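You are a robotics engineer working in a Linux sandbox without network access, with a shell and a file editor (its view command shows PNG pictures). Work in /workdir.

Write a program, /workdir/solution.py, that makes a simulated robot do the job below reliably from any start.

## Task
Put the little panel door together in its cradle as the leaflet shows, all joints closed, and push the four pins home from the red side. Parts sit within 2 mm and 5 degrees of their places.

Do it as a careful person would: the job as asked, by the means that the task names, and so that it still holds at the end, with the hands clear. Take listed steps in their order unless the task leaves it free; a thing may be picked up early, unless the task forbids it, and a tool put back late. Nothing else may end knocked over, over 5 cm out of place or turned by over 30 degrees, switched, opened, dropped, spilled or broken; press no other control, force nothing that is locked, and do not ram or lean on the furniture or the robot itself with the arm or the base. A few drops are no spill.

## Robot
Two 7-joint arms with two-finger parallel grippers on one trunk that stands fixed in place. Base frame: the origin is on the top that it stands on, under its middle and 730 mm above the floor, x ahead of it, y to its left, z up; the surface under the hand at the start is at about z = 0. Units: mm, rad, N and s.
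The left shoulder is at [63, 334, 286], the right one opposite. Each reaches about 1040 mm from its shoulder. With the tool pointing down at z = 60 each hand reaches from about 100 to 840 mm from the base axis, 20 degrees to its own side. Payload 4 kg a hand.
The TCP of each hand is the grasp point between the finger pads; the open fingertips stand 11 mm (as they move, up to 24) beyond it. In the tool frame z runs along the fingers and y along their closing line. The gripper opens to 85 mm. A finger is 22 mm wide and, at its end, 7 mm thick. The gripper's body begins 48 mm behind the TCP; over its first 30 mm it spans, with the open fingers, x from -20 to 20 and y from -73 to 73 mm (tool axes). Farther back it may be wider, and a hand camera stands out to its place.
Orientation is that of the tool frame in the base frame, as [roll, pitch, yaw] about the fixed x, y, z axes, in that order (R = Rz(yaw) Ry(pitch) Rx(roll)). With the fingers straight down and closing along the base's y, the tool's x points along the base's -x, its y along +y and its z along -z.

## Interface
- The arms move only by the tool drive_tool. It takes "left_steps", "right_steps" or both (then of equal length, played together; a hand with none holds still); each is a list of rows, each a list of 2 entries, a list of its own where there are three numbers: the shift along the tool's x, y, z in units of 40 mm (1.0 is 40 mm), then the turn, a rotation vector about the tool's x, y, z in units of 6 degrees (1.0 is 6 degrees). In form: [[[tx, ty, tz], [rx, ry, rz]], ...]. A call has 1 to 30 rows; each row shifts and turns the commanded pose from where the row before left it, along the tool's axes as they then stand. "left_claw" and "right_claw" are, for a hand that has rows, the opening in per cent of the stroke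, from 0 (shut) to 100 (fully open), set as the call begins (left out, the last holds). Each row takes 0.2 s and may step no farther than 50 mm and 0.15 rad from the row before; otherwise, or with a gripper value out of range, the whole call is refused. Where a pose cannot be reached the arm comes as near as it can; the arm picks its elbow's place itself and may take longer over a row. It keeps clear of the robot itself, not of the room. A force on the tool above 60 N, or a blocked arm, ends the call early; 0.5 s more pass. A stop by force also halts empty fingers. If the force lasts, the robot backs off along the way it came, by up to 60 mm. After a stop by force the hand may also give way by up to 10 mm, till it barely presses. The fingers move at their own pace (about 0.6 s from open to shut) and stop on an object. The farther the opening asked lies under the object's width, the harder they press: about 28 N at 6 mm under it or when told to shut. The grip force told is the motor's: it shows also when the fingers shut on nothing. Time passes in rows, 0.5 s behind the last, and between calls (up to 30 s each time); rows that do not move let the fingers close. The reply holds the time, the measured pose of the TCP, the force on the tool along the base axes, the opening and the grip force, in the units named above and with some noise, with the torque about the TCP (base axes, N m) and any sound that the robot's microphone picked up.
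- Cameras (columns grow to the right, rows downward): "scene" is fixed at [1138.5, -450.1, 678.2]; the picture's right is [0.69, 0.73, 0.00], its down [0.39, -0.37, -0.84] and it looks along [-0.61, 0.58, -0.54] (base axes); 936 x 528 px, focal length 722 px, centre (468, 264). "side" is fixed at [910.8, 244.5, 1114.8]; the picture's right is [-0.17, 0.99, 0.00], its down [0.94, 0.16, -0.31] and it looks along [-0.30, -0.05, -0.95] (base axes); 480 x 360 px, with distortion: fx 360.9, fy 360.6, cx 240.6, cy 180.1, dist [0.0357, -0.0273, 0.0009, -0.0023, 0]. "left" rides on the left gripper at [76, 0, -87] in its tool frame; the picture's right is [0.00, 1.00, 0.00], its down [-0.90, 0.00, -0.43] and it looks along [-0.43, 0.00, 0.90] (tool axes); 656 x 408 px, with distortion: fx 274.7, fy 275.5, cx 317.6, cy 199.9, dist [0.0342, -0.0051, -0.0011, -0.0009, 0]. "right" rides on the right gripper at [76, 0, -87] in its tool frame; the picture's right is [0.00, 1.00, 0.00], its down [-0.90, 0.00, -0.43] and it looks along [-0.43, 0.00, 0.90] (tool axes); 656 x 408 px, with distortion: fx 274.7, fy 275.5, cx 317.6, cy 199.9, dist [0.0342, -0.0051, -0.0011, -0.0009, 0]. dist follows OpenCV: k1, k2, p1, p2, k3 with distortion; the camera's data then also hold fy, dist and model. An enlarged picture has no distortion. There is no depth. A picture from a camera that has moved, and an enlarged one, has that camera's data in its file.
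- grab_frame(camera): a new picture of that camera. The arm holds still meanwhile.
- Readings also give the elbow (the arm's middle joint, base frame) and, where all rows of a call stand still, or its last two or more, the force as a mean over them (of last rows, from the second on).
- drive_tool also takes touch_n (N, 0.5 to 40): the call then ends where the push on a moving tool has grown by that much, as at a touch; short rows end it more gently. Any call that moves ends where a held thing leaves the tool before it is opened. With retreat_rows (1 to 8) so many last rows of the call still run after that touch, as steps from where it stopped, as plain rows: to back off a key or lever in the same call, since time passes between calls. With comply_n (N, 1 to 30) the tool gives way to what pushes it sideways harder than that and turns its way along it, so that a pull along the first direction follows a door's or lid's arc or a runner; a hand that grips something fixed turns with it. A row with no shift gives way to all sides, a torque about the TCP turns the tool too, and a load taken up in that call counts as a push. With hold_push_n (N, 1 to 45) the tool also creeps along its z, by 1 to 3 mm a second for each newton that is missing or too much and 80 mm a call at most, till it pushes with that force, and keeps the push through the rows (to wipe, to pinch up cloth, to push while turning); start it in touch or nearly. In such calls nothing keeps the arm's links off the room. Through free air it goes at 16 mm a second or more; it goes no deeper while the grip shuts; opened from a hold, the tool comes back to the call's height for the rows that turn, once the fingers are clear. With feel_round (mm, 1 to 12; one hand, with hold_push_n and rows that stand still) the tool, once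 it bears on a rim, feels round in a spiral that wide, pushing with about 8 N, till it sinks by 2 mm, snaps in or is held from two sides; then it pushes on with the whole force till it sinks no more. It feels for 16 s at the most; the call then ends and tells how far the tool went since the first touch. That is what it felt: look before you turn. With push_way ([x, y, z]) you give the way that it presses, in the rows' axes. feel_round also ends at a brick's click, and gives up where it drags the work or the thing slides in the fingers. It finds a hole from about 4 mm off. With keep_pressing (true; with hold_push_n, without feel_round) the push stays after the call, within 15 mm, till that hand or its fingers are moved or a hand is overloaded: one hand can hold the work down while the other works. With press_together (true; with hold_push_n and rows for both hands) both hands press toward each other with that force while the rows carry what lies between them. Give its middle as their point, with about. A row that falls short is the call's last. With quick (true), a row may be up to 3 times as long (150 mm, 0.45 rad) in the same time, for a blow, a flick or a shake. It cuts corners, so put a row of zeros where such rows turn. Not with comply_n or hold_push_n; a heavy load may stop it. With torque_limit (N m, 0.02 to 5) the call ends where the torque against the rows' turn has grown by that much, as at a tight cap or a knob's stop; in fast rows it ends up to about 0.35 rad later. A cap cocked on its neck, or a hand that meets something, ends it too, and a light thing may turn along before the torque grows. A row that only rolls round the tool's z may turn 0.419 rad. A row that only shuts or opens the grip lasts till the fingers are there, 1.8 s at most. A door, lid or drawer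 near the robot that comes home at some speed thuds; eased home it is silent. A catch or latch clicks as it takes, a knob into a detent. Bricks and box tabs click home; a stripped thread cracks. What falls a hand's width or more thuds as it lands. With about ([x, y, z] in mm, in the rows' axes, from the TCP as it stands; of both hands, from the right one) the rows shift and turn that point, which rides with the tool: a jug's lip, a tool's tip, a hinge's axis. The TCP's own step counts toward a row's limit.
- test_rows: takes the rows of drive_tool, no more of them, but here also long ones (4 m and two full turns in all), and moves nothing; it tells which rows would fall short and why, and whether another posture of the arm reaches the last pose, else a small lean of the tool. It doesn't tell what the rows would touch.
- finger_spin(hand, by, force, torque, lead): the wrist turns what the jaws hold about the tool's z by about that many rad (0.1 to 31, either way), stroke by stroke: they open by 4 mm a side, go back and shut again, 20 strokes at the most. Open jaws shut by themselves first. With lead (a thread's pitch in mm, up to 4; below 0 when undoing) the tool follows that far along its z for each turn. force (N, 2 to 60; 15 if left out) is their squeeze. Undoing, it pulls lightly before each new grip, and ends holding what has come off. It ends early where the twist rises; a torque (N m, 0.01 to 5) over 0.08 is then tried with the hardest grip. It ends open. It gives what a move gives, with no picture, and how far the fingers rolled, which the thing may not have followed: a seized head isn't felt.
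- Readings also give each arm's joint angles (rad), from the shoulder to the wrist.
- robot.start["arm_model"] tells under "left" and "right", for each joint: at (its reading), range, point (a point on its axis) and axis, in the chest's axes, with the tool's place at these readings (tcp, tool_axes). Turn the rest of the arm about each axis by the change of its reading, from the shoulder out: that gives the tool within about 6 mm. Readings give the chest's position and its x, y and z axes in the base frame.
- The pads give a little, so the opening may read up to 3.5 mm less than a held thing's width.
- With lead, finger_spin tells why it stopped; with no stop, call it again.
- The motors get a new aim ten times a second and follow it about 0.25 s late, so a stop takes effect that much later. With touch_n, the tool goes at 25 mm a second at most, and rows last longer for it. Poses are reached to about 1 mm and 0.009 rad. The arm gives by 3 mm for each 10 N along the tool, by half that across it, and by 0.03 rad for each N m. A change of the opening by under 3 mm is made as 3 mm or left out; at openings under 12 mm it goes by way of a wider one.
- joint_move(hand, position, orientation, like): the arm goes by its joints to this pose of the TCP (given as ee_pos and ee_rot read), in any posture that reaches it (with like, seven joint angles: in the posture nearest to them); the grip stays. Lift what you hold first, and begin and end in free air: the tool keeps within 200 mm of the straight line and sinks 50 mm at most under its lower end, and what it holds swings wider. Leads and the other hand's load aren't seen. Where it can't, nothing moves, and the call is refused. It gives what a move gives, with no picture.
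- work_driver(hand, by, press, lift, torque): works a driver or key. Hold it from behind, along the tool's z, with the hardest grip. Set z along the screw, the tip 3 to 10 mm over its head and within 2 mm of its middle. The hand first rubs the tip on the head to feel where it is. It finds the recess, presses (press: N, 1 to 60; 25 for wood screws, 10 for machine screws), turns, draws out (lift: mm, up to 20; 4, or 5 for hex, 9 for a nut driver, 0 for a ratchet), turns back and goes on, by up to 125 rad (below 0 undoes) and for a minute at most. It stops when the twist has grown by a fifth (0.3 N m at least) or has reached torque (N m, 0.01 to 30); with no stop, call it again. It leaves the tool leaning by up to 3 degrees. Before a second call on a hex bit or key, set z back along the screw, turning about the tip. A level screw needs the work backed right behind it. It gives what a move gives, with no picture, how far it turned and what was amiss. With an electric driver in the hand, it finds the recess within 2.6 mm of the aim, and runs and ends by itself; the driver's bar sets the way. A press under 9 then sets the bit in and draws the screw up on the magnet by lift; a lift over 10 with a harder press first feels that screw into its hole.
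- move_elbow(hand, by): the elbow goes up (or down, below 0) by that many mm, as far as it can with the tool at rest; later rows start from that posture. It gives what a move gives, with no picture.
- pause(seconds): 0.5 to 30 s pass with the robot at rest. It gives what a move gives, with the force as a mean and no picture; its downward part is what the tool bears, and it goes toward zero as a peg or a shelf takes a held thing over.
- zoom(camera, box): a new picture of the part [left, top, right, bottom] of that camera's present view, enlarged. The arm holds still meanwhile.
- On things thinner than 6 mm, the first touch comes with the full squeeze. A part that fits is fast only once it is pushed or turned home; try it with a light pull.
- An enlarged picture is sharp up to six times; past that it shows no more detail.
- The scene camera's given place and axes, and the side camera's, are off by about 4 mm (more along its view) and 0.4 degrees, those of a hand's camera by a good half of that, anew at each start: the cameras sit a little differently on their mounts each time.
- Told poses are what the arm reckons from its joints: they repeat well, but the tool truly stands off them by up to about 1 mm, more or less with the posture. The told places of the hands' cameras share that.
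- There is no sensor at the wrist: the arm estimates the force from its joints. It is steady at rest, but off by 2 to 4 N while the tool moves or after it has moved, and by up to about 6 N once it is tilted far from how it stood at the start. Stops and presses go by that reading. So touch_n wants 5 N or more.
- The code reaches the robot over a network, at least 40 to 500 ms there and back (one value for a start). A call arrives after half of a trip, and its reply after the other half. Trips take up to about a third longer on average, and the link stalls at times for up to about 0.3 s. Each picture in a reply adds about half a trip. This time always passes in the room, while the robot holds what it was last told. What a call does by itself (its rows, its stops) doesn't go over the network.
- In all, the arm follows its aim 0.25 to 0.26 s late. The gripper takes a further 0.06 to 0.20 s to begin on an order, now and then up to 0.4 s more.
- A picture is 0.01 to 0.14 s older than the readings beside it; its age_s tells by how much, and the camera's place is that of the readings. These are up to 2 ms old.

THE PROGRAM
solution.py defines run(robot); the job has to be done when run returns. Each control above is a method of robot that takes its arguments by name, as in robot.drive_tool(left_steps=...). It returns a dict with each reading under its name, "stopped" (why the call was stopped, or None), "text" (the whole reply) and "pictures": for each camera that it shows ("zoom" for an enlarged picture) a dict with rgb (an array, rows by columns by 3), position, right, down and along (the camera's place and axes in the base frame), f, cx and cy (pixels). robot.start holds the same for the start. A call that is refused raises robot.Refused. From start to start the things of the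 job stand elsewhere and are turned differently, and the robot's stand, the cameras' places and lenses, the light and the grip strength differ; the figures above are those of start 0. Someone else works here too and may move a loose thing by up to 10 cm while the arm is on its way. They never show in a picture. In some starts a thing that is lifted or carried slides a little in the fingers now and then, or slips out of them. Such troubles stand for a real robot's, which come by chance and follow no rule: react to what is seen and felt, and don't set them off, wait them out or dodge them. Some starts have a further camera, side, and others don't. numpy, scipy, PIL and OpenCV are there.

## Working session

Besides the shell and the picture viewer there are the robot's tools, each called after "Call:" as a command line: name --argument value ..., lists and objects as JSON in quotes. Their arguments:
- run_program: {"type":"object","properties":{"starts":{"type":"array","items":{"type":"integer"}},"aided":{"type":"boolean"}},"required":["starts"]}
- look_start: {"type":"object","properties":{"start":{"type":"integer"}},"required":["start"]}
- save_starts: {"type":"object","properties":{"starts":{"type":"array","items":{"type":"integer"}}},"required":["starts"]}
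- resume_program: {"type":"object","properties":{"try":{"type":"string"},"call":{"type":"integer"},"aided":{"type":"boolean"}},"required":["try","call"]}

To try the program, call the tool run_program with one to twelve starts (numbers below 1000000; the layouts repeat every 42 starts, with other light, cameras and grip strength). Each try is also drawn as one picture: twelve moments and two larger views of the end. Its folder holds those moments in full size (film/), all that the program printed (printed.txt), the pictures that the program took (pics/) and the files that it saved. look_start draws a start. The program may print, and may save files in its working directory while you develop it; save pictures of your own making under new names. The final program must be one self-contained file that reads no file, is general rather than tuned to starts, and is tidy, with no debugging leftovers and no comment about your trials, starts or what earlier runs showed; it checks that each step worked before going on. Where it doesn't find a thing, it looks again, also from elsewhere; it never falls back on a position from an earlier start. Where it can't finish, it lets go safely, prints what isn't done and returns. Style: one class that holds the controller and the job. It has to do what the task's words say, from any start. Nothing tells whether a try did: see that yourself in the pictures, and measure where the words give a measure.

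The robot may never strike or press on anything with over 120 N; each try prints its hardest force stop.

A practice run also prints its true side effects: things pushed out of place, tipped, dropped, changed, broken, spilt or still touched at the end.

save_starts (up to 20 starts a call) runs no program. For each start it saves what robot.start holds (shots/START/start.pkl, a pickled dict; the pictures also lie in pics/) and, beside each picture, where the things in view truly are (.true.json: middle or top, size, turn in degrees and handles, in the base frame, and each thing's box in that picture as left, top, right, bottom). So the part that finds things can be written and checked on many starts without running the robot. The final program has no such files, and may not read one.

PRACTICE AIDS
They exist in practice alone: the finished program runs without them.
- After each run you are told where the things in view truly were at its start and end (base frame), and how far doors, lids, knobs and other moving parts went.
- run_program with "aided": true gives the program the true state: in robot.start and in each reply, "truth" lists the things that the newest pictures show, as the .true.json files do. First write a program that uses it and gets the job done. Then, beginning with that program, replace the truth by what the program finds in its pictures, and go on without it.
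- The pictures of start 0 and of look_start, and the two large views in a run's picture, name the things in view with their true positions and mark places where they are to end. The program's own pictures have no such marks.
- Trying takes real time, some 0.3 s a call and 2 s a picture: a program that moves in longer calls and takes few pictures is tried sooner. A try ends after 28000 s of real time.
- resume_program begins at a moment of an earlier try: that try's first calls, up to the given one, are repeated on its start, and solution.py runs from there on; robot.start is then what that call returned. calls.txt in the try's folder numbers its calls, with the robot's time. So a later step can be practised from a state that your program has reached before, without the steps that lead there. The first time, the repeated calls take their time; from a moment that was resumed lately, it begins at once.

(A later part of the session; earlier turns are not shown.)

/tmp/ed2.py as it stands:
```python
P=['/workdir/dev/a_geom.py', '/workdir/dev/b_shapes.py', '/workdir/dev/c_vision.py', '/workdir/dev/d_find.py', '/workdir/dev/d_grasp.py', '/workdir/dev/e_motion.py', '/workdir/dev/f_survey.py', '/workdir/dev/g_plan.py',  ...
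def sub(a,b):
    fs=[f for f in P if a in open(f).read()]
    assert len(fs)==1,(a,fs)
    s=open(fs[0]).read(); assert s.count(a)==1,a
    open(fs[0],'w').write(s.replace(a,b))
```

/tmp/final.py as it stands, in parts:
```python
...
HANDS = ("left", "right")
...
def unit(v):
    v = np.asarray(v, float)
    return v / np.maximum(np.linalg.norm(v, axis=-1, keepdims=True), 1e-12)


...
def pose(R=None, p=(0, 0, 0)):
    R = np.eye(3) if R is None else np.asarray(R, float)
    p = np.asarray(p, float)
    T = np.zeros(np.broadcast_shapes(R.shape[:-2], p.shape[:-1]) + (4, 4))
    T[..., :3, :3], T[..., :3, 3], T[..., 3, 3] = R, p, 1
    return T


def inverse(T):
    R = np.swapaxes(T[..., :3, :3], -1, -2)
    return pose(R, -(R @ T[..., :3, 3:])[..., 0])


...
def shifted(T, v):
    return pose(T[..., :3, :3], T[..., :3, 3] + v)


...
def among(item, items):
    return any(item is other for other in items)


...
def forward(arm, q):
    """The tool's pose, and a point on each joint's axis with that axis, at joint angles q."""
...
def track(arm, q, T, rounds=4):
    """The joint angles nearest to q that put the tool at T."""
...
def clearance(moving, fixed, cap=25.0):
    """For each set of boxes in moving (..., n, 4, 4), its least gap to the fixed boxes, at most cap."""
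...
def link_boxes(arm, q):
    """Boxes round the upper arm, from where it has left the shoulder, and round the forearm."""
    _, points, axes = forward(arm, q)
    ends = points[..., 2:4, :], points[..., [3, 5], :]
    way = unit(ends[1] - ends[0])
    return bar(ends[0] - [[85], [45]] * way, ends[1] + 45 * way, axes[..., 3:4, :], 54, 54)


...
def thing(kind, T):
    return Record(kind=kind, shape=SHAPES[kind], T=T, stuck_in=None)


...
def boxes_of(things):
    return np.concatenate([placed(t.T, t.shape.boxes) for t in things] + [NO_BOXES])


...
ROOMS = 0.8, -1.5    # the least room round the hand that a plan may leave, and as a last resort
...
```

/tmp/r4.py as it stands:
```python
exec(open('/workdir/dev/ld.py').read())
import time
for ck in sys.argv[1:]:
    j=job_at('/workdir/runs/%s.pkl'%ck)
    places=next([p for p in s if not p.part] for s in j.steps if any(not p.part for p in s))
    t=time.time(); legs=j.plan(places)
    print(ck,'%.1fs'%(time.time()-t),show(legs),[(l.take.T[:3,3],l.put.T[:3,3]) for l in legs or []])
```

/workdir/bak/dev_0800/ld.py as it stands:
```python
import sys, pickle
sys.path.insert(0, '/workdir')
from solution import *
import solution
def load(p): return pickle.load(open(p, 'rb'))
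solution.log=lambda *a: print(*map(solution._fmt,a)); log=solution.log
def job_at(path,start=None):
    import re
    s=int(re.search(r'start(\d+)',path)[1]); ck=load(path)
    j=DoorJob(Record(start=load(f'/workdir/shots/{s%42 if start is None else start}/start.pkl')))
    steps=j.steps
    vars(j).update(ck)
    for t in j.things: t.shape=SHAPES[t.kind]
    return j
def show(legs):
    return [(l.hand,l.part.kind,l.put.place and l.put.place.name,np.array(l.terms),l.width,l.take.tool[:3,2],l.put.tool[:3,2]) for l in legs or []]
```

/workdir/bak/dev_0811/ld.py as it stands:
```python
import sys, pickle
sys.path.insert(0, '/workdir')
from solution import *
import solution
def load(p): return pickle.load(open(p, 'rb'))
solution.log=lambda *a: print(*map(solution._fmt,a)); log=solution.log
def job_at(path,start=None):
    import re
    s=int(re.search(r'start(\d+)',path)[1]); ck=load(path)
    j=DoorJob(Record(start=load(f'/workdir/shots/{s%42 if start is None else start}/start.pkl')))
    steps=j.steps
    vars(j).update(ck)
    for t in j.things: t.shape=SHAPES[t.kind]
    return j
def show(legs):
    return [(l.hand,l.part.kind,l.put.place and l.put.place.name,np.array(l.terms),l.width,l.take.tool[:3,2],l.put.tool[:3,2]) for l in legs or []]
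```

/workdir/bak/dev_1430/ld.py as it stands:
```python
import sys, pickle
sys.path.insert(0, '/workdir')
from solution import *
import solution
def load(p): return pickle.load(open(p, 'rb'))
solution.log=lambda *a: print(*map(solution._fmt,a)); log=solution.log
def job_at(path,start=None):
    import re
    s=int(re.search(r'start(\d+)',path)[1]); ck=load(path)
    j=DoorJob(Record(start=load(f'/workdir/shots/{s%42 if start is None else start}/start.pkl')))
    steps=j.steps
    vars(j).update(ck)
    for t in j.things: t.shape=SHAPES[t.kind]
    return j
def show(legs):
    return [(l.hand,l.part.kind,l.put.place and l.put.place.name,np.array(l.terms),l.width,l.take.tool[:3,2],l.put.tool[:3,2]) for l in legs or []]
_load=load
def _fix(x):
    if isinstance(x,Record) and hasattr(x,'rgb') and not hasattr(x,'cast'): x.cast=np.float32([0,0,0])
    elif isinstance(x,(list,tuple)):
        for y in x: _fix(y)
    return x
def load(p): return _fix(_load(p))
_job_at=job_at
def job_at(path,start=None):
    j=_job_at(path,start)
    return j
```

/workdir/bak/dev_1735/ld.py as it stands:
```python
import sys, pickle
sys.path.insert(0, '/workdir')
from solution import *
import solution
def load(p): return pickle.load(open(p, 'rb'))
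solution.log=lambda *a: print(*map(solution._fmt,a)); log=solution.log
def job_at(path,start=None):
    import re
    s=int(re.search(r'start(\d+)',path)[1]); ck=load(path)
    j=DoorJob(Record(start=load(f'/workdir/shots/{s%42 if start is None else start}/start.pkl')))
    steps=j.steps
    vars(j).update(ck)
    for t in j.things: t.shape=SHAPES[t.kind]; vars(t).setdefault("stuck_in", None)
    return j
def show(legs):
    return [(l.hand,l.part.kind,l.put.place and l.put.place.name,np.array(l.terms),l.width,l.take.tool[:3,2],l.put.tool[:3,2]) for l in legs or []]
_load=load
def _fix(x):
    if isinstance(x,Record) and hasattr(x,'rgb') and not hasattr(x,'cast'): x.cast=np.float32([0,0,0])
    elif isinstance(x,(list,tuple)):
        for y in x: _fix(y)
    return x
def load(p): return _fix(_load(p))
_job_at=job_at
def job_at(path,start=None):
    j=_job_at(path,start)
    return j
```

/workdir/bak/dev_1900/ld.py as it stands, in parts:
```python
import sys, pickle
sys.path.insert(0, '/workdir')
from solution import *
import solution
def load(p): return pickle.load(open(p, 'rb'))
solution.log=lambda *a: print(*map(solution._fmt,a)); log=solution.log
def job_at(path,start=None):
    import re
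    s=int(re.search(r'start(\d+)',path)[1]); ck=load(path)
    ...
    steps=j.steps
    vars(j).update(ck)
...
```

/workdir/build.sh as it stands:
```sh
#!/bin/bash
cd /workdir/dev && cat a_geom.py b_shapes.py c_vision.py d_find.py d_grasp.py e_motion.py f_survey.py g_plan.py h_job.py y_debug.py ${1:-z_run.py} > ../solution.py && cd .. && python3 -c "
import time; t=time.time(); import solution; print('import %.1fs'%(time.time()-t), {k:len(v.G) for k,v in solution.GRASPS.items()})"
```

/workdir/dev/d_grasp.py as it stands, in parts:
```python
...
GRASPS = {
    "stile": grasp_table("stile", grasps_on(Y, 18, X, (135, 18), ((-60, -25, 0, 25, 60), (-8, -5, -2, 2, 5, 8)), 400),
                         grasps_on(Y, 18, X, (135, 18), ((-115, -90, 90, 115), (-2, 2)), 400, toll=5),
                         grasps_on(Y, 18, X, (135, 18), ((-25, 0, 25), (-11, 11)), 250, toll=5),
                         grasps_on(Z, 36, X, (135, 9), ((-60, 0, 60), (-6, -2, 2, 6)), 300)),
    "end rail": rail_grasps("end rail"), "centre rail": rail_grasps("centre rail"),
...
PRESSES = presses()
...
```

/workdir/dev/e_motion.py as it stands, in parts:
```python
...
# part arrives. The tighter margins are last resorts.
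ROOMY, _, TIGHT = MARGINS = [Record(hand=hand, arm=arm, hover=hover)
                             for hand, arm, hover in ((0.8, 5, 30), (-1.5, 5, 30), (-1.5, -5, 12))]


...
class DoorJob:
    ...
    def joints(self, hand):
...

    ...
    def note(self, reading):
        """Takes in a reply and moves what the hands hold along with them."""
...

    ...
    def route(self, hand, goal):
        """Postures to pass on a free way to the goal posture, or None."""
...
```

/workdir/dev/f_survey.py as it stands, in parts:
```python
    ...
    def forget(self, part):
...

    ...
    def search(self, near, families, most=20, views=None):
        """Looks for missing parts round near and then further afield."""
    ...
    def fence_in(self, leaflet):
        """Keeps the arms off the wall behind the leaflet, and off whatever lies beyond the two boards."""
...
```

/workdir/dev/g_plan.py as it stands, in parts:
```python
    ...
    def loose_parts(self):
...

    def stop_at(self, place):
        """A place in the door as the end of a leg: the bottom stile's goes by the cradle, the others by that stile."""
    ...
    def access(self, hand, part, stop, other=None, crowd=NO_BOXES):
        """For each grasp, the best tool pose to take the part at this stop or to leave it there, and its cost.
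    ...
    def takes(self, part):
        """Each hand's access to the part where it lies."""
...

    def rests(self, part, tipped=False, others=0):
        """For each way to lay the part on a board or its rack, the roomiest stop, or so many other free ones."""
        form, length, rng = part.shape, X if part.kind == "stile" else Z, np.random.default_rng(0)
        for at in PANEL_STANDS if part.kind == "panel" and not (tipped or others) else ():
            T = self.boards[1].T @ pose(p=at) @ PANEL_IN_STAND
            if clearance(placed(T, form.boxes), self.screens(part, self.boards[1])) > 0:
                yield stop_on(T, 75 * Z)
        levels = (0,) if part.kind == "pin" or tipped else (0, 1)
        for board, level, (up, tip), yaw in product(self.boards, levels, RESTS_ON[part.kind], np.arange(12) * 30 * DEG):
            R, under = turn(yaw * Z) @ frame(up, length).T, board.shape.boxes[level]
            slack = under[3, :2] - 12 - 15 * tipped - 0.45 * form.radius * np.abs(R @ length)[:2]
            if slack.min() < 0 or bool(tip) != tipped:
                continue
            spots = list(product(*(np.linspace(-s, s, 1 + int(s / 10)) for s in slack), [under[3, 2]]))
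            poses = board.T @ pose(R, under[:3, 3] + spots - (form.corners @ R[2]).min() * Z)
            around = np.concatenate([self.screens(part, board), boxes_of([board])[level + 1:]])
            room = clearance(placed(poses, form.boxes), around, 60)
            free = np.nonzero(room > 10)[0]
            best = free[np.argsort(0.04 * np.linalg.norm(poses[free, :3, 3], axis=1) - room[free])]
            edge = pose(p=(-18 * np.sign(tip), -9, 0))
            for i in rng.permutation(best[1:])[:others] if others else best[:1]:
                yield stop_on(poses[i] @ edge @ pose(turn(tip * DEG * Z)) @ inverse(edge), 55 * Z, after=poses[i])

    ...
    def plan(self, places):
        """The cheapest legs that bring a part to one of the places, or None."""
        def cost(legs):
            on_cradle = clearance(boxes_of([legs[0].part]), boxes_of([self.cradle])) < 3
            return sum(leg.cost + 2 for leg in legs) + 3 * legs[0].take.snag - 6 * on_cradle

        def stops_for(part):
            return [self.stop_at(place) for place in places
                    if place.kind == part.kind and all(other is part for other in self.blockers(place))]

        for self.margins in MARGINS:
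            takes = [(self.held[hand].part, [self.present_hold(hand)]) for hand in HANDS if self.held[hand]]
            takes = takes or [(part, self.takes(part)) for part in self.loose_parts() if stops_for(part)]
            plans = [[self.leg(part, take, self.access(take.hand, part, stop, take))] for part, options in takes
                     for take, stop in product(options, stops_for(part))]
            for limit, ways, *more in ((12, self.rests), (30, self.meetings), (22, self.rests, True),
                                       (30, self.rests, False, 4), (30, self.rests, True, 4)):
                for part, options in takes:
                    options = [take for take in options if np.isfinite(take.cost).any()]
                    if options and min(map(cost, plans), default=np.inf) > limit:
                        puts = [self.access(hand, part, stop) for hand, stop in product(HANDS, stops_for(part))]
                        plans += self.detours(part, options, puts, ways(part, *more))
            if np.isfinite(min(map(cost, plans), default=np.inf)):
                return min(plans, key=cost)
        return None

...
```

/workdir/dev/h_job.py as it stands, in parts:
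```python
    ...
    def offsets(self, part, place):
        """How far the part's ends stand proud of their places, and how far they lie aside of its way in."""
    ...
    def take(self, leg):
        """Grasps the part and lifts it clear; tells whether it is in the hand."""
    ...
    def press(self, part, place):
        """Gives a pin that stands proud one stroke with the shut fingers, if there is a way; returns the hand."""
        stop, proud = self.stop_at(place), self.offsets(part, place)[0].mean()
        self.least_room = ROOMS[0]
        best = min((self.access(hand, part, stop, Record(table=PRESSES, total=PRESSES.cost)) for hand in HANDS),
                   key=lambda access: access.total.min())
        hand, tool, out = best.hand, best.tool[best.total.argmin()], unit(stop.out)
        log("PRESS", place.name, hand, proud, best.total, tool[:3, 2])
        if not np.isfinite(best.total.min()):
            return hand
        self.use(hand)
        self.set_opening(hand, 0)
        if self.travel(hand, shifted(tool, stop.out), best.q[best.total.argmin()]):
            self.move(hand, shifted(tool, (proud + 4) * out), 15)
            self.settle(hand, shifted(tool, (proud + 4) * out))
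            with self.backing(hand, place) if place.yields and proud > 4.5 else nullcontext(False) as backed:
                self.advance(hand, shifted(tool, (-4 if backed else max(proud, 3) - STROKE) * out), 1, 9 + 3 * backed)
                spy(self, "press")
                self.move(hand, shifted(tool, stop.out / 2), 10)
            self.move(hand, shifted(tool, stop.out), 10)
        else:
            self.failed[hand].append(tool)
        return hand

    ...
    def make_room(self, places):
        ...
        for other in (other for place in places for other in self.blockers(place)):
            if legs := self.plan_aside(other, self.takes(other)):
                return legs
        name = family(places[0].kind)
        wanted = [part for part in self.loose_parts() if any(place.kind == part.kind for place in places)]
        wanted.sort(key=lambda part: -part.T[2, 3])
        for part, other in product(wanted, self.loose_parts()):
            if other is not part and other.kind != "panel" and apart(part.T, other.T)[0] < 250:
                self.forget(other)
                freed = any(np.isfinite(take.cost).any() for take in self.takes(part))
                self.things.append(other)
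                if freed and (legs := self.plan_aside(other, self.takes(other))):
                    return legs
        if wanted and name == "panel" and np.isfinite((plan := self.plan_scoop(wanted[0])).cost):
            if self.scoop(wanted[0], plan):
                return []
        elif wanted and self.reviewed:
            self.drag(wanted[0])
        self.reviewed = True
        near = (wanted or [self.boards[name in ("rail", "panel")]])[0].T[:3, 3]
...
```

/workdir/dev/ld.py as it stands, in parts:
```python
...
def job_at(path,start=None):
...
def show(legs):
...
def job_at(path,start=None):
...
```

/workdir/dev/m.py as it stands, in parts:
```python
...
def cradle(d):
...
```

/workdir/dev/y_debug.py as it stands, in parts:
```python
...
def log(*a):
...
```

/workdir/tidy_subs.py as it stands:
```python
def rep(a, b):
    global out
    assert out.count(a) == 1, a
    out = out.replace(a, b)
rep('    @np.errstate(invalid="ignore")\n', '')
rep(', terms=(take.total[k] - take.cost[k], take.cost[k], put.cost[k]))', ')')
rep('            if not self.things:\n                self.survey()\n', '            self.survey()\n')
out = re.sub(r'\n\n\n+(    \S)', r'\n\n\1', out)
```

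```bash
cd /workdir; python3 - <<'E'
exec(open('/tmp/ed2.py').read())
sub('''        stop, proud = self.stop_at(place), self.offsets(part, place)[0].mean()
        self.least_room = ROOMS[0]
        best = min((self.access(hand, part, stop, Record(table=PRESSES, total=PRESSES.cost)) for hand in HANDS),
                   key=lambda access: access.total.min())
        hand, tool, out = best.hand, best.tool[best.total.argmin()], unit(stop.out)
        log("PRESS", place.name, hand, proud, best.total, tool[:3, 2])
        if not np.isfinite(best.total.min()):
            return hand
''','''        for self.margins in MARGINS:
            stop, proud = self.stop_at(place), self.offsets(part, place)[0].mean()
            best = min((self.access(hand, part, stop, Record(table=PRESSES, total=PRESSES.cost)) for hand in HANDS),
                       key=lambda access: access.total.min())
            if np.isfinite(best.total.min()):
                break
        else:
            return best.hand
        hand, tool, out = best.hand, best.tool[best.total.argmin()], unit(stop.out)
        log("PRESS", place.name, hand, proud, best.total, tool[:3, 2])
''')
sub('''                self.forget(other)
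                freed = any(np.isfinite(take.cost).any() for take in self.takes(part))
                self.things.append(other)
                if freed and (legs''','''                before = self.count_grasps(part)
                self.forget(other)
                freed = self.count_grasps(part) > before
                self.things.append(other)
                if freed and (legs''')
sub('''    def rests(self, part, tipped''','''    def count_grasps(self, part):
        return sum(np.isfinite(take.cost).sum() for take in self.takes(part))

    def rests(self, part, tipped''')
sub("ROOMY, _, TIGHT = MARGINS = [Record(hand=hand, arm=arm, hover=hover)\n                             for hand, arm, hover in ((0.8, 5, 30), (-1.5, 5, 30), (-1.5, -5, 12))]\n",
"ROOMY = Record(hand=0.8, arm=5, hover=30)\nMARGINS = ROOMY, Record(hand=-1.5, arm=5, hover=30), Record(hand=-1.5, arm=-5, hover=12)\n")
E
grep -n "least_room" dev/[a-h]_*.py; ./build.sh; python3 /tmp/r4.py 034_start60/ck_506 034_start60/ck_425 037_start97/ck_330 037_start97/ck_376 037_start97/ck_439 037_start97/ck_503
cat > /tmp/r5.py <<'E'
exec(open('/workdir/dev/ld.py').read())
import glob,re,os
solution.log=lambda *a:None
part_n=int(sys.argv[1])
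for lay in range(part_n,42,2):
    best=None
    for d in sorted(glob.glob('/workdir/runs/03[0-8]_start*')+glob.glob('/workdir/runs/02[6-9]_start*')):
        if int(d.split('start')[1])%42==lay and os.path.exists(d+'/log.txt'):
            m=re.search(r'(\d+) CHECKPOINT top stile',open(d+'/log.txt').read())
            if m: best=d+'/ck_%s.pkl'%m[1]
    if not best: print(lay,'none'); continue
    try: j=job_at(best)
    except Exception as e: print(lay,e); continue
    j.fence_in(next(t for t in j.things if t.kind=='leaflet'))
    j.things=[t for t in j.things if not among(t,j.loose_parts())]; j.failed={h:[] for h in HANDS}
    order=[p for s in j.steps for p in s]; out=[]
    for place in order[::-1]:
        if place.part: j.things=[t for t in j.things if t is not place.part]
        part=thing(place.kind,pose()); keep_=place.part
        res=[]
        for j.margins in (MARGINS[0],MARGINS[2]):
            res.append(sum(np.isfinite(j.access(h,part,j.stop_at(place)).cost).sum() for h in HANDS))
        if place.kind=='pin':
            for j.margins in (MARGINS[0],MARGINS[2]):
                res.append(sum(np.isfinite(j.access(h,part,j.stop_at(place),Record(table=PRESSES,total=PRESSES.cost)).cost).sum() for h in HANDS))
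        out.append('/'.join(map(str,res)))
    print(lay,'%4d'%np.degrees(np.arctan2(j.cradle.T[1,0],j.cradle.T[0,0])),j.cradle.T[:2,3].round(),' '.join(out[::-1]),flush=True)
E
nproc; cd /tmp; (OMP_NUM_THREADS=1 OPENBLAS_NUM_THREADS=1 python3 r5.py 0 > o0.txt & OMP_NUM_THREADS=1 OPENBLAS_NUM_THREADS=1 python3 r5.py 1 > o1.txt; wait); sort -n o0.txt o1.txt
```

```text
import 2.0s {'stile': 752, 'end rail': 1092, 'centre rail': 546, 'panel': 104, 'pin': 710}
034_start60/ck_506 4.4s [('right', 'pin', None, array([6.  , 1.2 , 1.15]), 52, array([-0.03, -0.  , -1.  ]), array([ 0.,  0., -1.])), ('left', 'pin', 'first upper pin', array([0.31, 1.44, 1.03]), 15, array([ 0.,  0., -1.]), array([ 0.23, -0.12, -0.97]))] [(array([ 406.05, -147.97,   15.93]), array([404.57,   8.02,  16.7 ])), (array([404.57,   8.02,  16.7 ]), array([675.2 , 187.62, 205.12]))]
034_start60/ck_425 4.9s [('right', 'pin', None, array([0.05, 1.43, 1.45]), 15, array([ 0.09,  0.06, -0.99]), array([ 0.,  0., -1.])), ('left', 'pin', 'second upper pin', array([0.31, 1.43, 0.43]), 15, array([ 0.,  0., -1.]), array([-0.01, -0.01, -1.  ]))] [(array([ 680.18, -211.99,    9.69]), array([402.41,  22.46,  16.76])), (array([402.41,  22.46,  16.76]), array([470.84, 300.68, 206.5 ]))]
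037_start97/ck_330 3.3s [('left', 'pin', 'second lower pin', array([0.21, 1.06, 3.59]), 15, array([-0.01, -0.87, -0.49]), array([-0.32, -0.58, -0.75]))] [(array([ 408.6 , -226.23,   26.84]), array([551.86, 291.24,  63.95]))]
037_start97/ck_376 3.8s [('right', 'pin', None, array([6.  , 1.25, 1.14]), 52, array([ 0.04, -0.01, -1.  ]), array([-0., -0., -1.])), ('left', 'pin', 'second lower pin', array([1.13, 1.74, 2.04]), 15, array([ 0.01, -0.26, -0.97]), array([-0.07, -0.55, -0.84]))] [(array([ 434.45, -193.25,   16.15]), array([420.16, -38.62,  16.14])), (array([420.16, -38.62,  16.14]), array([551.65, 290.85,  62.41]))]
037_start97/ck_439 4.1s [('right', 'pin', None, array([6.  , 1.23, 1.14]), 52, array([-0.02, -0.08, -1.  ]), array([-0., -0., -1.])), ('left', 'pin', 'second upper pin', array([0.31, 1.46, 0.56]), 15, array([-0., -0., -1.]), array([-0.  , -0.01, -1.  ]))] [(array([ 677.32, -236.31,   16.03]), array([430.4 , -32.24,  16.12])), (array([430.4 , -32.24,  16.12]), array([552.47, 292.67, 205.4 ]))]
037_start97/ck_503 3.0s [('right', 'pin', None, array([ 6.  , 13.37,  1.14]), 52, array([ 0.05, -0.22, -0.97]), array([-0., -0., -1.])), ('left', 'pin', 'first upper pin', array([0.31, 1.45, 1.12]), 15, array([-0., -0., -1.]), array([ 0.09, -0.24, -0.97]))] [(array([ 483.37, -188.52,   16.58]), array([426.13, -36.8 ,  16.13])), (array([426.13, -36.8 ,  16.13]), array([634.47,  72.44, 205.93]))]
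2
0  179 [544. 366.] 32/53 604/615 588/609 1020/1024 21/25 21/25 226/234 67/83/5/6 129/152/8/8 220/242/10/10 251/276/12/12
1  -10 [586. 141.] 66/112 848/870 1133/1138 450/466 33/41 21/27 482/489 294/361/20/20 163/200/12/12 445/484/22/22 390/418/21/22
2  -72 [453.  12.] 82/135 705/751 693/698 687/695 42/50 41/49 616/618 94/130/11/11 114/206/13/14 264/312/18/18 307/368/16/16
3   90 [509. 181.] 92/149 653/665 738/747 547/556 38/50 22/30 590/590 32/76/7/11 18/30/4/7 130/154/10/12 78/100/7/8
4 -109 [594. 183.] 82/135 702/707 297/300 775/801 23/29 33/41 510/512 135/200/13/15 116/164/12/14 300/394/20/20 268/304/18/18
5   89 [460. 131.] 92/148 680/690 748/757 618/625 42/50 32/42 634/634 56/76/11/11 45/62/7/7 158/174/12/12 108/120/9/12
6    2 [599. 198.] 60/100 838/842 1050/1059 430/451 23/35 20/24 460/468 280/356/20/20 143/208/10/12 413/478/22/22 340/407/20/20
7 -100 [594. 181.] 77/130 696/709 367/388 718/730 21/27 33/41 510/514 117/172/13/13 116/202/12/16 302/344/20/20 318/358/20/20
8  -81 [522.  99.] 82/137 850/868 561/567 822/828 33/41 41/49 615/617 81/165/9/12 256/307/20/20 311/346/20/20 384/444/20/20
9    1 [537. 143.] 60/104 861/867 993/995 681/700 42/50 21/33 535/545 210/273/14/14 163/206/12/12 605/693/22/22 533/638/20/20
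10   48 [535. 182.] 82/133 536/547 941/954 388/398 37/49 21/28 558/558 160/219/14/16 22/64/5/6 277/315/14/14 155/180/12/14
11 -173 [537. 233.] 56/94 792/804 660/680 1028/1034 21/27 27/41 435/448 70/88/6/6 123/154/7/7 250/294/12/14 290/337/14/15
12   51 [462.   3.] 78/128 626/630 922/933 628/638 42/50 41/49 564/564 150/193/13/13 82/102/10/10 263/302/12/14 183/224/12/14
13  110 [583. 178.] 75/124 786/796 873/882 628/635 21/25 21/25 414/414 0/9/1/1 40/58/4/6 64/93/4/6 67/75/5/6
14   90 [510. 279.] 80/131 586/594 723/729 394/397 23/37 21/25 510/510 34/66/7/10 20/32/4/6 119/146/8/8 52/68/4/6
15   89 [510. 181.] 92/149 657/668 731/744 546/557 38/50 22/28 588/588 36/76/7/11 18/30/4/7 130/153/10/12 78/100/7/8
16   -5 [574. 163.] 60/106 876/880 1058/1067 650/668 33/41 21/27 480/490 277/334/20/20 162/208/12/12 464/526/22/22 392/426/21/22
17  127 [619. 167.] 42/69 798/806 677/684 674/686 20/25 21/25 313/317 7/14/1/3 58/102/6/8 70/78/5/6 112/128/8/8
18  151 [568. 236.] 32/55 731/737 679/688 866/882 21/25 21/25 277/285 31/58/3/5 101/150/9/9 106/178/8/9 157/190/10/10
19   90 [510. 180.] 92/148 660/669 736/744 545/557 38/50 22/28 584/584 30/73/7/11 18/30/4/7 130/160/9/12 78/100/7/8
20   91 [581. 183.] 82/137 724/738 704/707 525/548 27/39 21/25 518/522 8/30/2/5 20/30/3/4 102/118/6/8 30/46/2/5
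21  -90 [584. 177.] 80/133 730/742 526/540 699/708 21/29 30/41 532/532 63/117/9/10 142/202/14/16 255/283/18/18 318/358/20/20
22  -39 [495.  10.] 68/115 689/709 913/923 481/491 42/50 40/49 534/541 158/204/16/16 197/282/15/16 262/318/18/18 368/462/22/22
23   89 [510. 181.] 92/150 654/665 744/753 545/559 38/50 22/28 588/588 32/76/7/11 18/30/4/7 130/153/10/12 78/100/7/8
24  175 [536. 218.] 56/96 800/808 755/787 1065/1078 21/25 23/35 402/415 70/90/6/6 113/152/8/8 245/286/12/14 272/318/14/14
25  179 [589. 199.] 60/99 831/840 536/571 1030/1047 21/25 23/31 452/462 119/140/7/7 127/174/9/9 226/258/12/14 283/326/14/14
26  179 [583.  98.] 72/118 888/894 632/648 1017/1025 23/33 41/50 556/564 127/142/8/8 154/198/12/15 268/296/16/16 318/342/16/18
27  146 [556. 217.] 34/57 746/746 701/718 756/772 21/25 21/25 281/289 36/58/3/5 121/158/10/10 106/188/8/9 158/192/10/10
28 [Errno 2] No such file or directory: '/workdir/shots/28/start.pkl'
29 [Errno 2] No such file or directory: '/workdir/shots/29/start.pkl'
30 [Errno 2] No such file or directory: '/workdir/shots/30/start.pkl'
31 [Errno 2] No such file or directory: '/workdir/shots/31/start.pkl'
32 [Errno 2] No such file or directory: '/workdir/shots/32/start.pkl'
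33 [Errno 2] No such file or directory: '/workdir/shots/33/start.pkl'
34 [Errno 2] No such file or directory: '/workdir/shots/34/start.pkl'
35 [Errno 2] No such file or directory: '/workdir/shots/35/start.pkl'
36 none
37 [Errno 2] No such file or directory: '/workdir/shots/37/start.pkl'
38 [Errno 2] No such file or directory: '/workdir/shots/38/start.pkl'
39 [Errno 2] No such file or directory: '/workdir/shots/39/start.pkl'
40 none
41 none
```

```bash
cd /workdir; cat > /tmp/r6.py <<'E'
exec(open('/workdir/dev/ld.py').read())
import time
j=job_at('/workdir/runs/037_start97/ck_330.pkl',772561)
def at(j,hand,q,opening):
    T=forward(j.arms[hand],q)[0]
    j.note({**j.reading,hand+'_ee_pos':T[:3,3],hand+'_ee_rot':Rotation.from_matrix(T[:3,:3]).as_euler('xyz'),hand+'_joint angles':q,hand+'_opening':opening})
for which in range(4):
    j=job_at('/workdir/runs/037_start97/ck_330.pkl',772561)
    pin=j.loose_parts()[which]; place=j.steps[-2][1]; pin.T=j.stop_at(place).T; place.part=pin
    t=time.time(); legs=j.plan(j.steps[-2][:1]); print(j.margins,'%.1f'%(time.time()-t),show(legs),[l.cost for l in legs])
    l=legs[-1]; l.part.T=l.take.T; arm=j.arms[l.hand]
    at(j,l.hand,track(arm,l.take.q,l.take.tool),15)
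    j.held[l.hand]=Record(part=l.part,in_tool=inverse(j.tool(l.hand))@l.part.T,width=15)
    at(j,l.hand,track(arm,l.take.q,shifted(l.take.tool,l.take.out)),15)
    goal=track(arm,l.put.q,shifted(l.put.tool,l.put.out)); way=j.route(l.hand,goal)
    lf=[t for t in j.things if t.kind=='leaflet']
    qs=[j.joints(l.hand)]+way
    print([forward(arm,q)[0][:3,3] for q in qs],[clearance(link_boxes(arm,np.linspace(a,b,30)),boxes_of(lf)).min() for a,b in zip(qs,qs[1:])],goal)
E
python3 /tmp/r6.py
cat > /tmp/r5.py <<'E'
exec(open('/workdir/dev/ld.py').read())
import glob,re,os
solution.log=lambda *a:None
part_n=int(sys.argv[1])
for lay in range(part_n,28,2):
    best=None
    for d in sorted(glob.glob('/workdir/runs/03[0-8]_start*')+glob.glob('/workdir/runs/02[6-9]_start*')):
        if int(d.split('start')[1])%42==lay and os.path.exists(d+'/log.txt'):
            m=re.search(r'(\d+) CHECKPOINT survey',open(d+'/log.txt').read())
            if m: best=d+'/ck_%s.pkl'%m[1]
    j=job_at(best)
    j.fence_in(next(t for t in j.things if t.kind=='leaflet')); j.failed={h:[] for h in HANDS}
    out=[]; all_=list(j.things)
    for part in j.loose_parts():
        j.things=[t for t in all_ if t is part or t.kind not in GRASPS or (t.kind=='panel' and 'rail' in part.kind)]
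        res=[]
        for j.margins in (MARGINS[1],MARGINS[2],Record(hand=-1.5,arm=-25,hover=30)):
            res.append(j.count_grasps(part))
        if res[0]<12: out.append(part.kind+' '+'/'.join(map(str,res)))
    print(lay,out,flush=True)
E
cd /tmp; (OMP_NUM_THREADS=1 OPENBLAS_NUM_THREADS=1 python3 r5.py 0 > o0.txt & OMP_NUM_THREADS=1 OPENBLAS_NUM_THREADS=1 python3 r5.py 1 > o1.txt; wait); sort -n o0.txt o1.txt
```

```text
namespace(hand=-1.5, arm=-5, hover=12) 20.3 [('left', 'pin', 'first lower pin', array([ 0.13,  1.74, 10.62]), 15, array([-0.01, -0.87, -0.49]), array([-0.25, -0.75, -0.61]))] [13.198557426536528]
[array([ 409.12, -208.18,  100.6 ]), array([ 421.48, -246.22,  140.6 ]), array([689.45,  74.98, 226.62]), array([717.25, 105.2 , 236.94]), array([684.78, 104.88,  76.45])] [25.0, 25.0, 25.0, -2.4565491227843133] [-0.01  1.34  0.01  0.6  -0.85  1.59  0.03]
namespace(hand=-1.5, arm=-5, hover=12) 19.0 [('left', 'pin', 'first lower pin', array([ 0.13,  1.74, 10.62]), 15, array([-0.01, -0.87, -0.49]), array([-0.25, -0.75, -0.61]))] [13.198557426536528]
[array([ 409.12, -208.18,  100.6 ]), array([ 421.48, -246.22,  140.6 ]), array([689.45,  74.98, 226.62]), array([717.25, 105.2 , 236.94]), array([684.78, 104.88,  76.45])] [25.0, 25.0, 25.0, -2.4565491227843133] [-0.01  1.34  0.01  0.6  -0.85  1.59  0.03]
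namespace(hand=-1.5, arm=-5, hover=12) 14.3 [('right', 'pin', None, array([6.  , 1.25, 1.14]), 52, array([ 0.04, -0.01, -1.  ]), array([-0., -0., -1.])), ('left', 'pin', 'first lower pin', array([2.05, 2.05, 9.52]), 15, array([ 0.23,  0.44, -0.87]), array([-0.25, -0.75, -0.61]))] [10.226210321583073, 14.8345283733156]
[array([415.8 , -56.15,  92.95]), array([415.8 , -56.15, 122.95]), array([658.73,  77.89, 361.56]), array([715.61, 107.96, 239.22]), array([683.79, 107.53,  79.28])] [25.0, 25.0, 25.0, -1.3496139213282203] [-0.01  1.34  0.01  0.61 -0.85  1.59  0.04]
namespace(hand=-1.5, arm=-5, hover=12) 20.1 [('left', 'pin', 'first lower pin', array([ 0.13,  1.05, 10.62]), 15, array([-0.01, -0.87, -0.49]), array([-0.25, -0.75, -0.61]))] [12.512225574588205]
[array([ 409.12, -208.18,  100.6 ]), array([ 421.48, -246.22,  140.6 ]), array([689.45,  74.98, 226.62]), array([717.25, 105.2 , 236.94]), array([684.78, 104.88,  76.45])] [25.0, 25.0, 25.0, -2.4565491227843133] [-0.01  1.34  0.01  0.6  -0.85  1.59  0.03]
0 []
1 []
2 []
3 []
4 ['end rail 8/8/8']
5 ['centre rail 0/0/0']
6 []
7 []
8 ['end rail 0/0/0']
9 []
10 []
11 []
12 ['centre rail 4/4/4']
13 []
14 ['stile 6/6/6', 'end rail 0/0/0']
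15 []
16 ['end rail 4/4/4', 'end rail 8/8/8']
17 []
18 []
19 []
20 []
21 []
22 ['centre rail 0/0/0']
23 []
24 []
25 []
26 []
27 ['centre rail 0/0/0']
```

```bash
cd /workdir; python3 tidy.py /tmp/final.py; python3 lint.py /tmp/final.py | grep -v "^unused \."; awk 'length>120' /tmp/final.py; grep -n "log(\|picture(\|least_room\|HOVER\|spy\|checkpoint" /tmp/final.py; wc /tmp/final.py; diff bak/final_1900.py /tmp/final.py
```

```text
2603 lines
never read: set()
self attrs not set: {'SWIVELS'}
long lines: []
478:    return np.log(rgb + np.float32(10)) @ np.float32([[0.35, 1, -1], [0.5, 0, 2], [0.15, -1, -1]])
  2602  17159 137695 /tmp/final.py
1303d1302
< HOVER = 30.0    # how far short of its way in a carried part arrives
1307d1305
< ROOMS = 0.8, -1.5    # the least room round the hand that a plan may leave, and as a last resort
1309a1308,1312
> # The least room that a plan may leave round the boxes of hand and arm, and how far short of its way in a carried
> # part arrives. The tighter margins are last resorts.
> ROOMY = Record(hand=0.8, arm=5, hover=30)
> MARGINS = ROOMY, Record(hand=-1.5, arm=5, hover=30), Record(hand=-1.5, arm=-5, hover=12)
> 
1334c1337
<         self.failed, self.least_room = {hand: [] for hand in HANDS}, ROOMS[0]
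---
>         self.failed, self.margins = {hand: [] for hand in HANDS}, ROOMY
1401c1404
<     def reach(self, hand, stations, fixed, near=None):
---
>     def reach(self, hand, stations, fixed, near=None, least_gap=ROOMY.arm):
1412c1415
<             cost[i, j] += np.where(gap > 5, (40 - gap) / 40, np.inf)
---
>             cost[i, j] += np.where(gap > least_gap, (40 - gap) / 40 + np.maximum(ROOMY.arm - gap, 0), np.inf)
1754c1757
<         return stop_on(door @ place.T, door[:3, :3] @ place.out * (place.depth + HOVER), place=place)
---
>         return stop_on(door @ place.T, door[:3, :3] @ place.out * (place.depth + self.margins.hover), place=place)
1789c1792
<                     i, j, room = (a[room > self.least_room] for a in (i, j, room))
---
>                     i, j, room = (a[room > self.margins.hand] for a in (i, j, room))
1793c1796
<                 posture[i, j], cost[i, j] = self.reach(hand, stations, fixed)
---
>                 posture[i, j], cost[i, j] = self.reach(hand, stations, fixed, least_gap=self.margins.arm)
1817,1818c1820,1822
<         """The best grasp for one hand's move of the part from one stop to the next."""
<         k = (take.total + put.cost).argmin()
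---
>         """The best grasp for one hand's move of the part between two stops; a long way counts more if it is weak."""
>         costs = take.total + put.cost + (1 + take.table.cost) * apart(take.stop.T, put.stop.T)[0] / 600
>         k = costs.argmin()
1820c1824
<         return Record(part=part, hand=take.hand, cost=take.total[k] + put.cost[k], take=ends[0], put=ends[1],
---
>         return Record(part=part, hand=take.hand, cost=costs[k], take=ends[0], put=ends[1],
1845a1850,1852
>     def count_grasps(self, part):
>         return sum(np.isfinite(take.cost).sum() for take in self.takes(part))
> 
1907c1914
<         for self.least_room in ROOMS:
---
>         for self.margins in MARGINS:
1912c1919
<             for limit, ways, *more in ((11, self.rests), (30, self.meetings), (22, self.rests, True),
---
>             for limit, ways, *more in ((12, self.rests), (30, self.meetings), (22, self.rests, True),
2328c2335
<         self.least_room = ROOMS[0]
---
>         self.margins = ROOMY
2394,2397c2401,2408
<         stop, proud = self.stop_at(place), self.offsets(part, place)[0].mean()
<         self.least_room = ROOMS[0]
<         best = min((self.access(hand, part, stop, Record(table=PRESSES, total=PRESSES.cost)) for hand in HANDS),
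<                    key=lambda access: access.total.min())
---
>         for self.margins in MARGINS:
>             stop, proud = self.stop_at(place), self.offsets(part, place)[0].mean()
>             best = min((self.access(hand, part, stop, Record(table=PRESSES, total=PRESSES.cost)) for hand in HANDS),
>                        key=lambda access: access.total.min())
>             if np.isfinite(best.total.min()):
>                 break
>         else:
>             return best.hand
2399,2400d2409
<         if not np.isfinite(best.total.min()):
<             return hand
2476c2485
<             self.withdraw(hand, place, HOVER)
---
>             self.withdraw(hand, place, np.linalg.norm(leg.put.out) - place.depth)
2506c2515
<                 if place and self.misfit(part, place) < place.depth + HOVER + 10:
---
>                 if place and self.misfit(part, place) < place.depth + ROOMY.hover + 10:
2541a2551
>                 before = self.count_grasps(part)
2543c2553
<                 freed = any(np.isfinite(take.cost).any() for take in self.takes(part))
---
>                 freed = self.count_grasps(part) > before
```

```bash
cd /workdir; grep -n "SWIVELS" /tmp/final.py; cp /tmp/final.py solution.py; cp solution.py bak/final_2000.py; cp -r dev bak/dev_2000; python3 -c "
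import solution
import numpy as np
r=np.random.default_rng(2000).integers(100,999999,400)
a=[int(x) for x in r if x%42==13][:1]+[int(x) for x in r if x%42==18][:1]
print(a,[int(x) for x in r[:12]],[int(x%42) for x in r[:12]])
"; sed -n 1895,1935p solution.py; sed -n 2385,2425p solution.py
```

```text
1323:    SWIVELS = np.array([0, 0.25, -0.25, 0.5, -0.5, 0.8, -0.8])
1407:        q, room = postures(arm, stations[:, :, None], self.SWIVELS)
1409:        cost = np.where(room > 0.1, 6 * np.maximum(0.4 - room, 0) + 0.8 * self.SWIVELS ** 2, np.inf)
[466927, 868032] [235452, 575178, 202607, 656458, 178081, 27134, 469973, 506606, 452785, 647203, 542976, 269123] [0, 30, 41, 40, 1, 2, 35, 2, 25, 25, 0, 29]
                    yield [self.leg(part, take, self.access(take.hand, part, stop, take, crowd)), second]

    def present_hold(self, hand):
        """The access to a part that the hand holds already."""
        hold, free = self.held[hand], np.zeros(1)
        return Record(hand=hand, stop=stop_on(hold.part.T, Z), cost=free, total=free,
                      tool=self.tool(hand)[None], q=self.joints(hand)[None],
                      table=Record(G=inverse(hold.in_tool)[None], width=np.array([hold.width]), cost=free))

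    def plan(self, places):
        """The cheapest legs that bring a part to one of the places, or None."""
        def cost(legs):
            on_cradle = clearance(boxes_of([legs[0].part]), boxes_of([self.cradle])) < 3
            return sum(leg.cost + 2 for leg in legs) + 3 * legs[0].take.snag - 6 * on_cradle

        def stops_for(part):
            return [self.stop_at(place) for place in places
                    if place.kind == part.kind and all(other is part for other in self.blockers(place))]

        for self.margins in MARGINS:
            takes = [(self.held[hand].part, [self.present_hold(hand)]) for hand in HANDS if self.held[hand]]
            takes = takes or [(part, self.takes(part)) for part in self.loose_parts() if stops_for(part)]
            plans = [[self.leg(part, take, self.access(take.hand, part, stop, take))] for part, options in takes
                     for take, stop in product(options, stops_for(part))]
            for limit, ways, *more in ((12, self.rests), (30, self.meetings), (22, self.rests, True),
                                       (30, self.rests, False, 4), (30, self.rests, True, 4)):
                for part, options in takes:
                    options = [take for take in options if np.isfinite(take.cost).any()]
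                    if options and min(map(cost, plans), default=np.inf) > limit:
                        puts = [self.access(hand, part, stop) for hand, stop in product(HANDS, stops_for(part))]
                        plans += self.detours(part, options, puts, ways(part, *more))
            if np.isfinite(min(map(cost, plans), default=np.inf)):
                return min(plans, key=cost)
        return None

    def plan_aside(self, part, takes):
        """The cheapest leg that lays the part on a board, as a list of one, or None."""
        legs = [self.leg(part, take, self.access(take.hand, part, stop, take))
                for take, stop in product(takes, self.rests(part))]
        legs = [leg for leg in legs if np.isfinite(leg.cost)]
        return sorted(legs, key=lambda leg: leg.cost + apart(leg.put.T, part.T)[0] / 100)[:1]
        freedoms = [freedom(1.5, 1 / DEG / part.shape.radius),
                    freedom((0.8, 0.8, 8), 1.5 / DEG / part.shape.radius, axes),
                    freedom(6, 4 / DEG / part.shape.radius)]
        for look, hand in zip(range(4), hands):
            part.T, part.share = self.stop_at(place).T, 0.0
            if not self.sight(hand, part, place, freedoms):
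                self.find_door(hand)
            if part.share > (DOUBTFUL if look else 0.6) and self.misfit(part, place) < limits[look > 0]:
                part.T = self.stop_at(place).T
                return True
            if part.share > DOUBTFUL and look:
                break
        return False

    def press(self, part, place):
        """Gives a pin that stands proud one stroke with the shut fingers, if there is a way; returns the hand."""
        for self.margins in MARGINS:
            stop, proud = self.stop_at(place), self.offsets(part, place)[0].mean()
            best = min((self.access(hand, part, stop, Record(table=PRESSES, total=PRESSES.cost)) for hand in HANDS),
                       key=lambda access: access.total.min())
            if np.isfinite(best.total.min()):
                break
        else:
            return best.hand
        hand, tool, out = best.hand, best.tool[best.total.argmin()], unit(stop.out)
        self.use(hand)
        self.set_opening(hand, 0)
        if self.travel(hand, shifted(tool, stop.out), best.q[best.total.argmin()]):
            self.move(hand, shifted(tool, (proud + 4) * out), 15)
            self.settle(hand, shifted(tool, (proud + 4) * out))
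            with self.backing(hand, place) if place.yields and proud > 4.5 else nullcontext(False) as backed:
                self.advance(hand, shifted(tool, (-4 if backed else max(proud, 3) - STROKE) * out), 1, 9 + 3 * backed)
                self.move(hand, shifted(tool, stop.out / 2), 10)
            self.move(hand, shifted(tool, stop.out), 10)
        else:
            self.failed[hand].append(tool)
        return hand

    def secure(self, hand, place, part):
        """Tells whether the part is home, after pressing it if it is a pin; else it counts as loose or lost."""
        pressed, part.stuck_in = [], None
```

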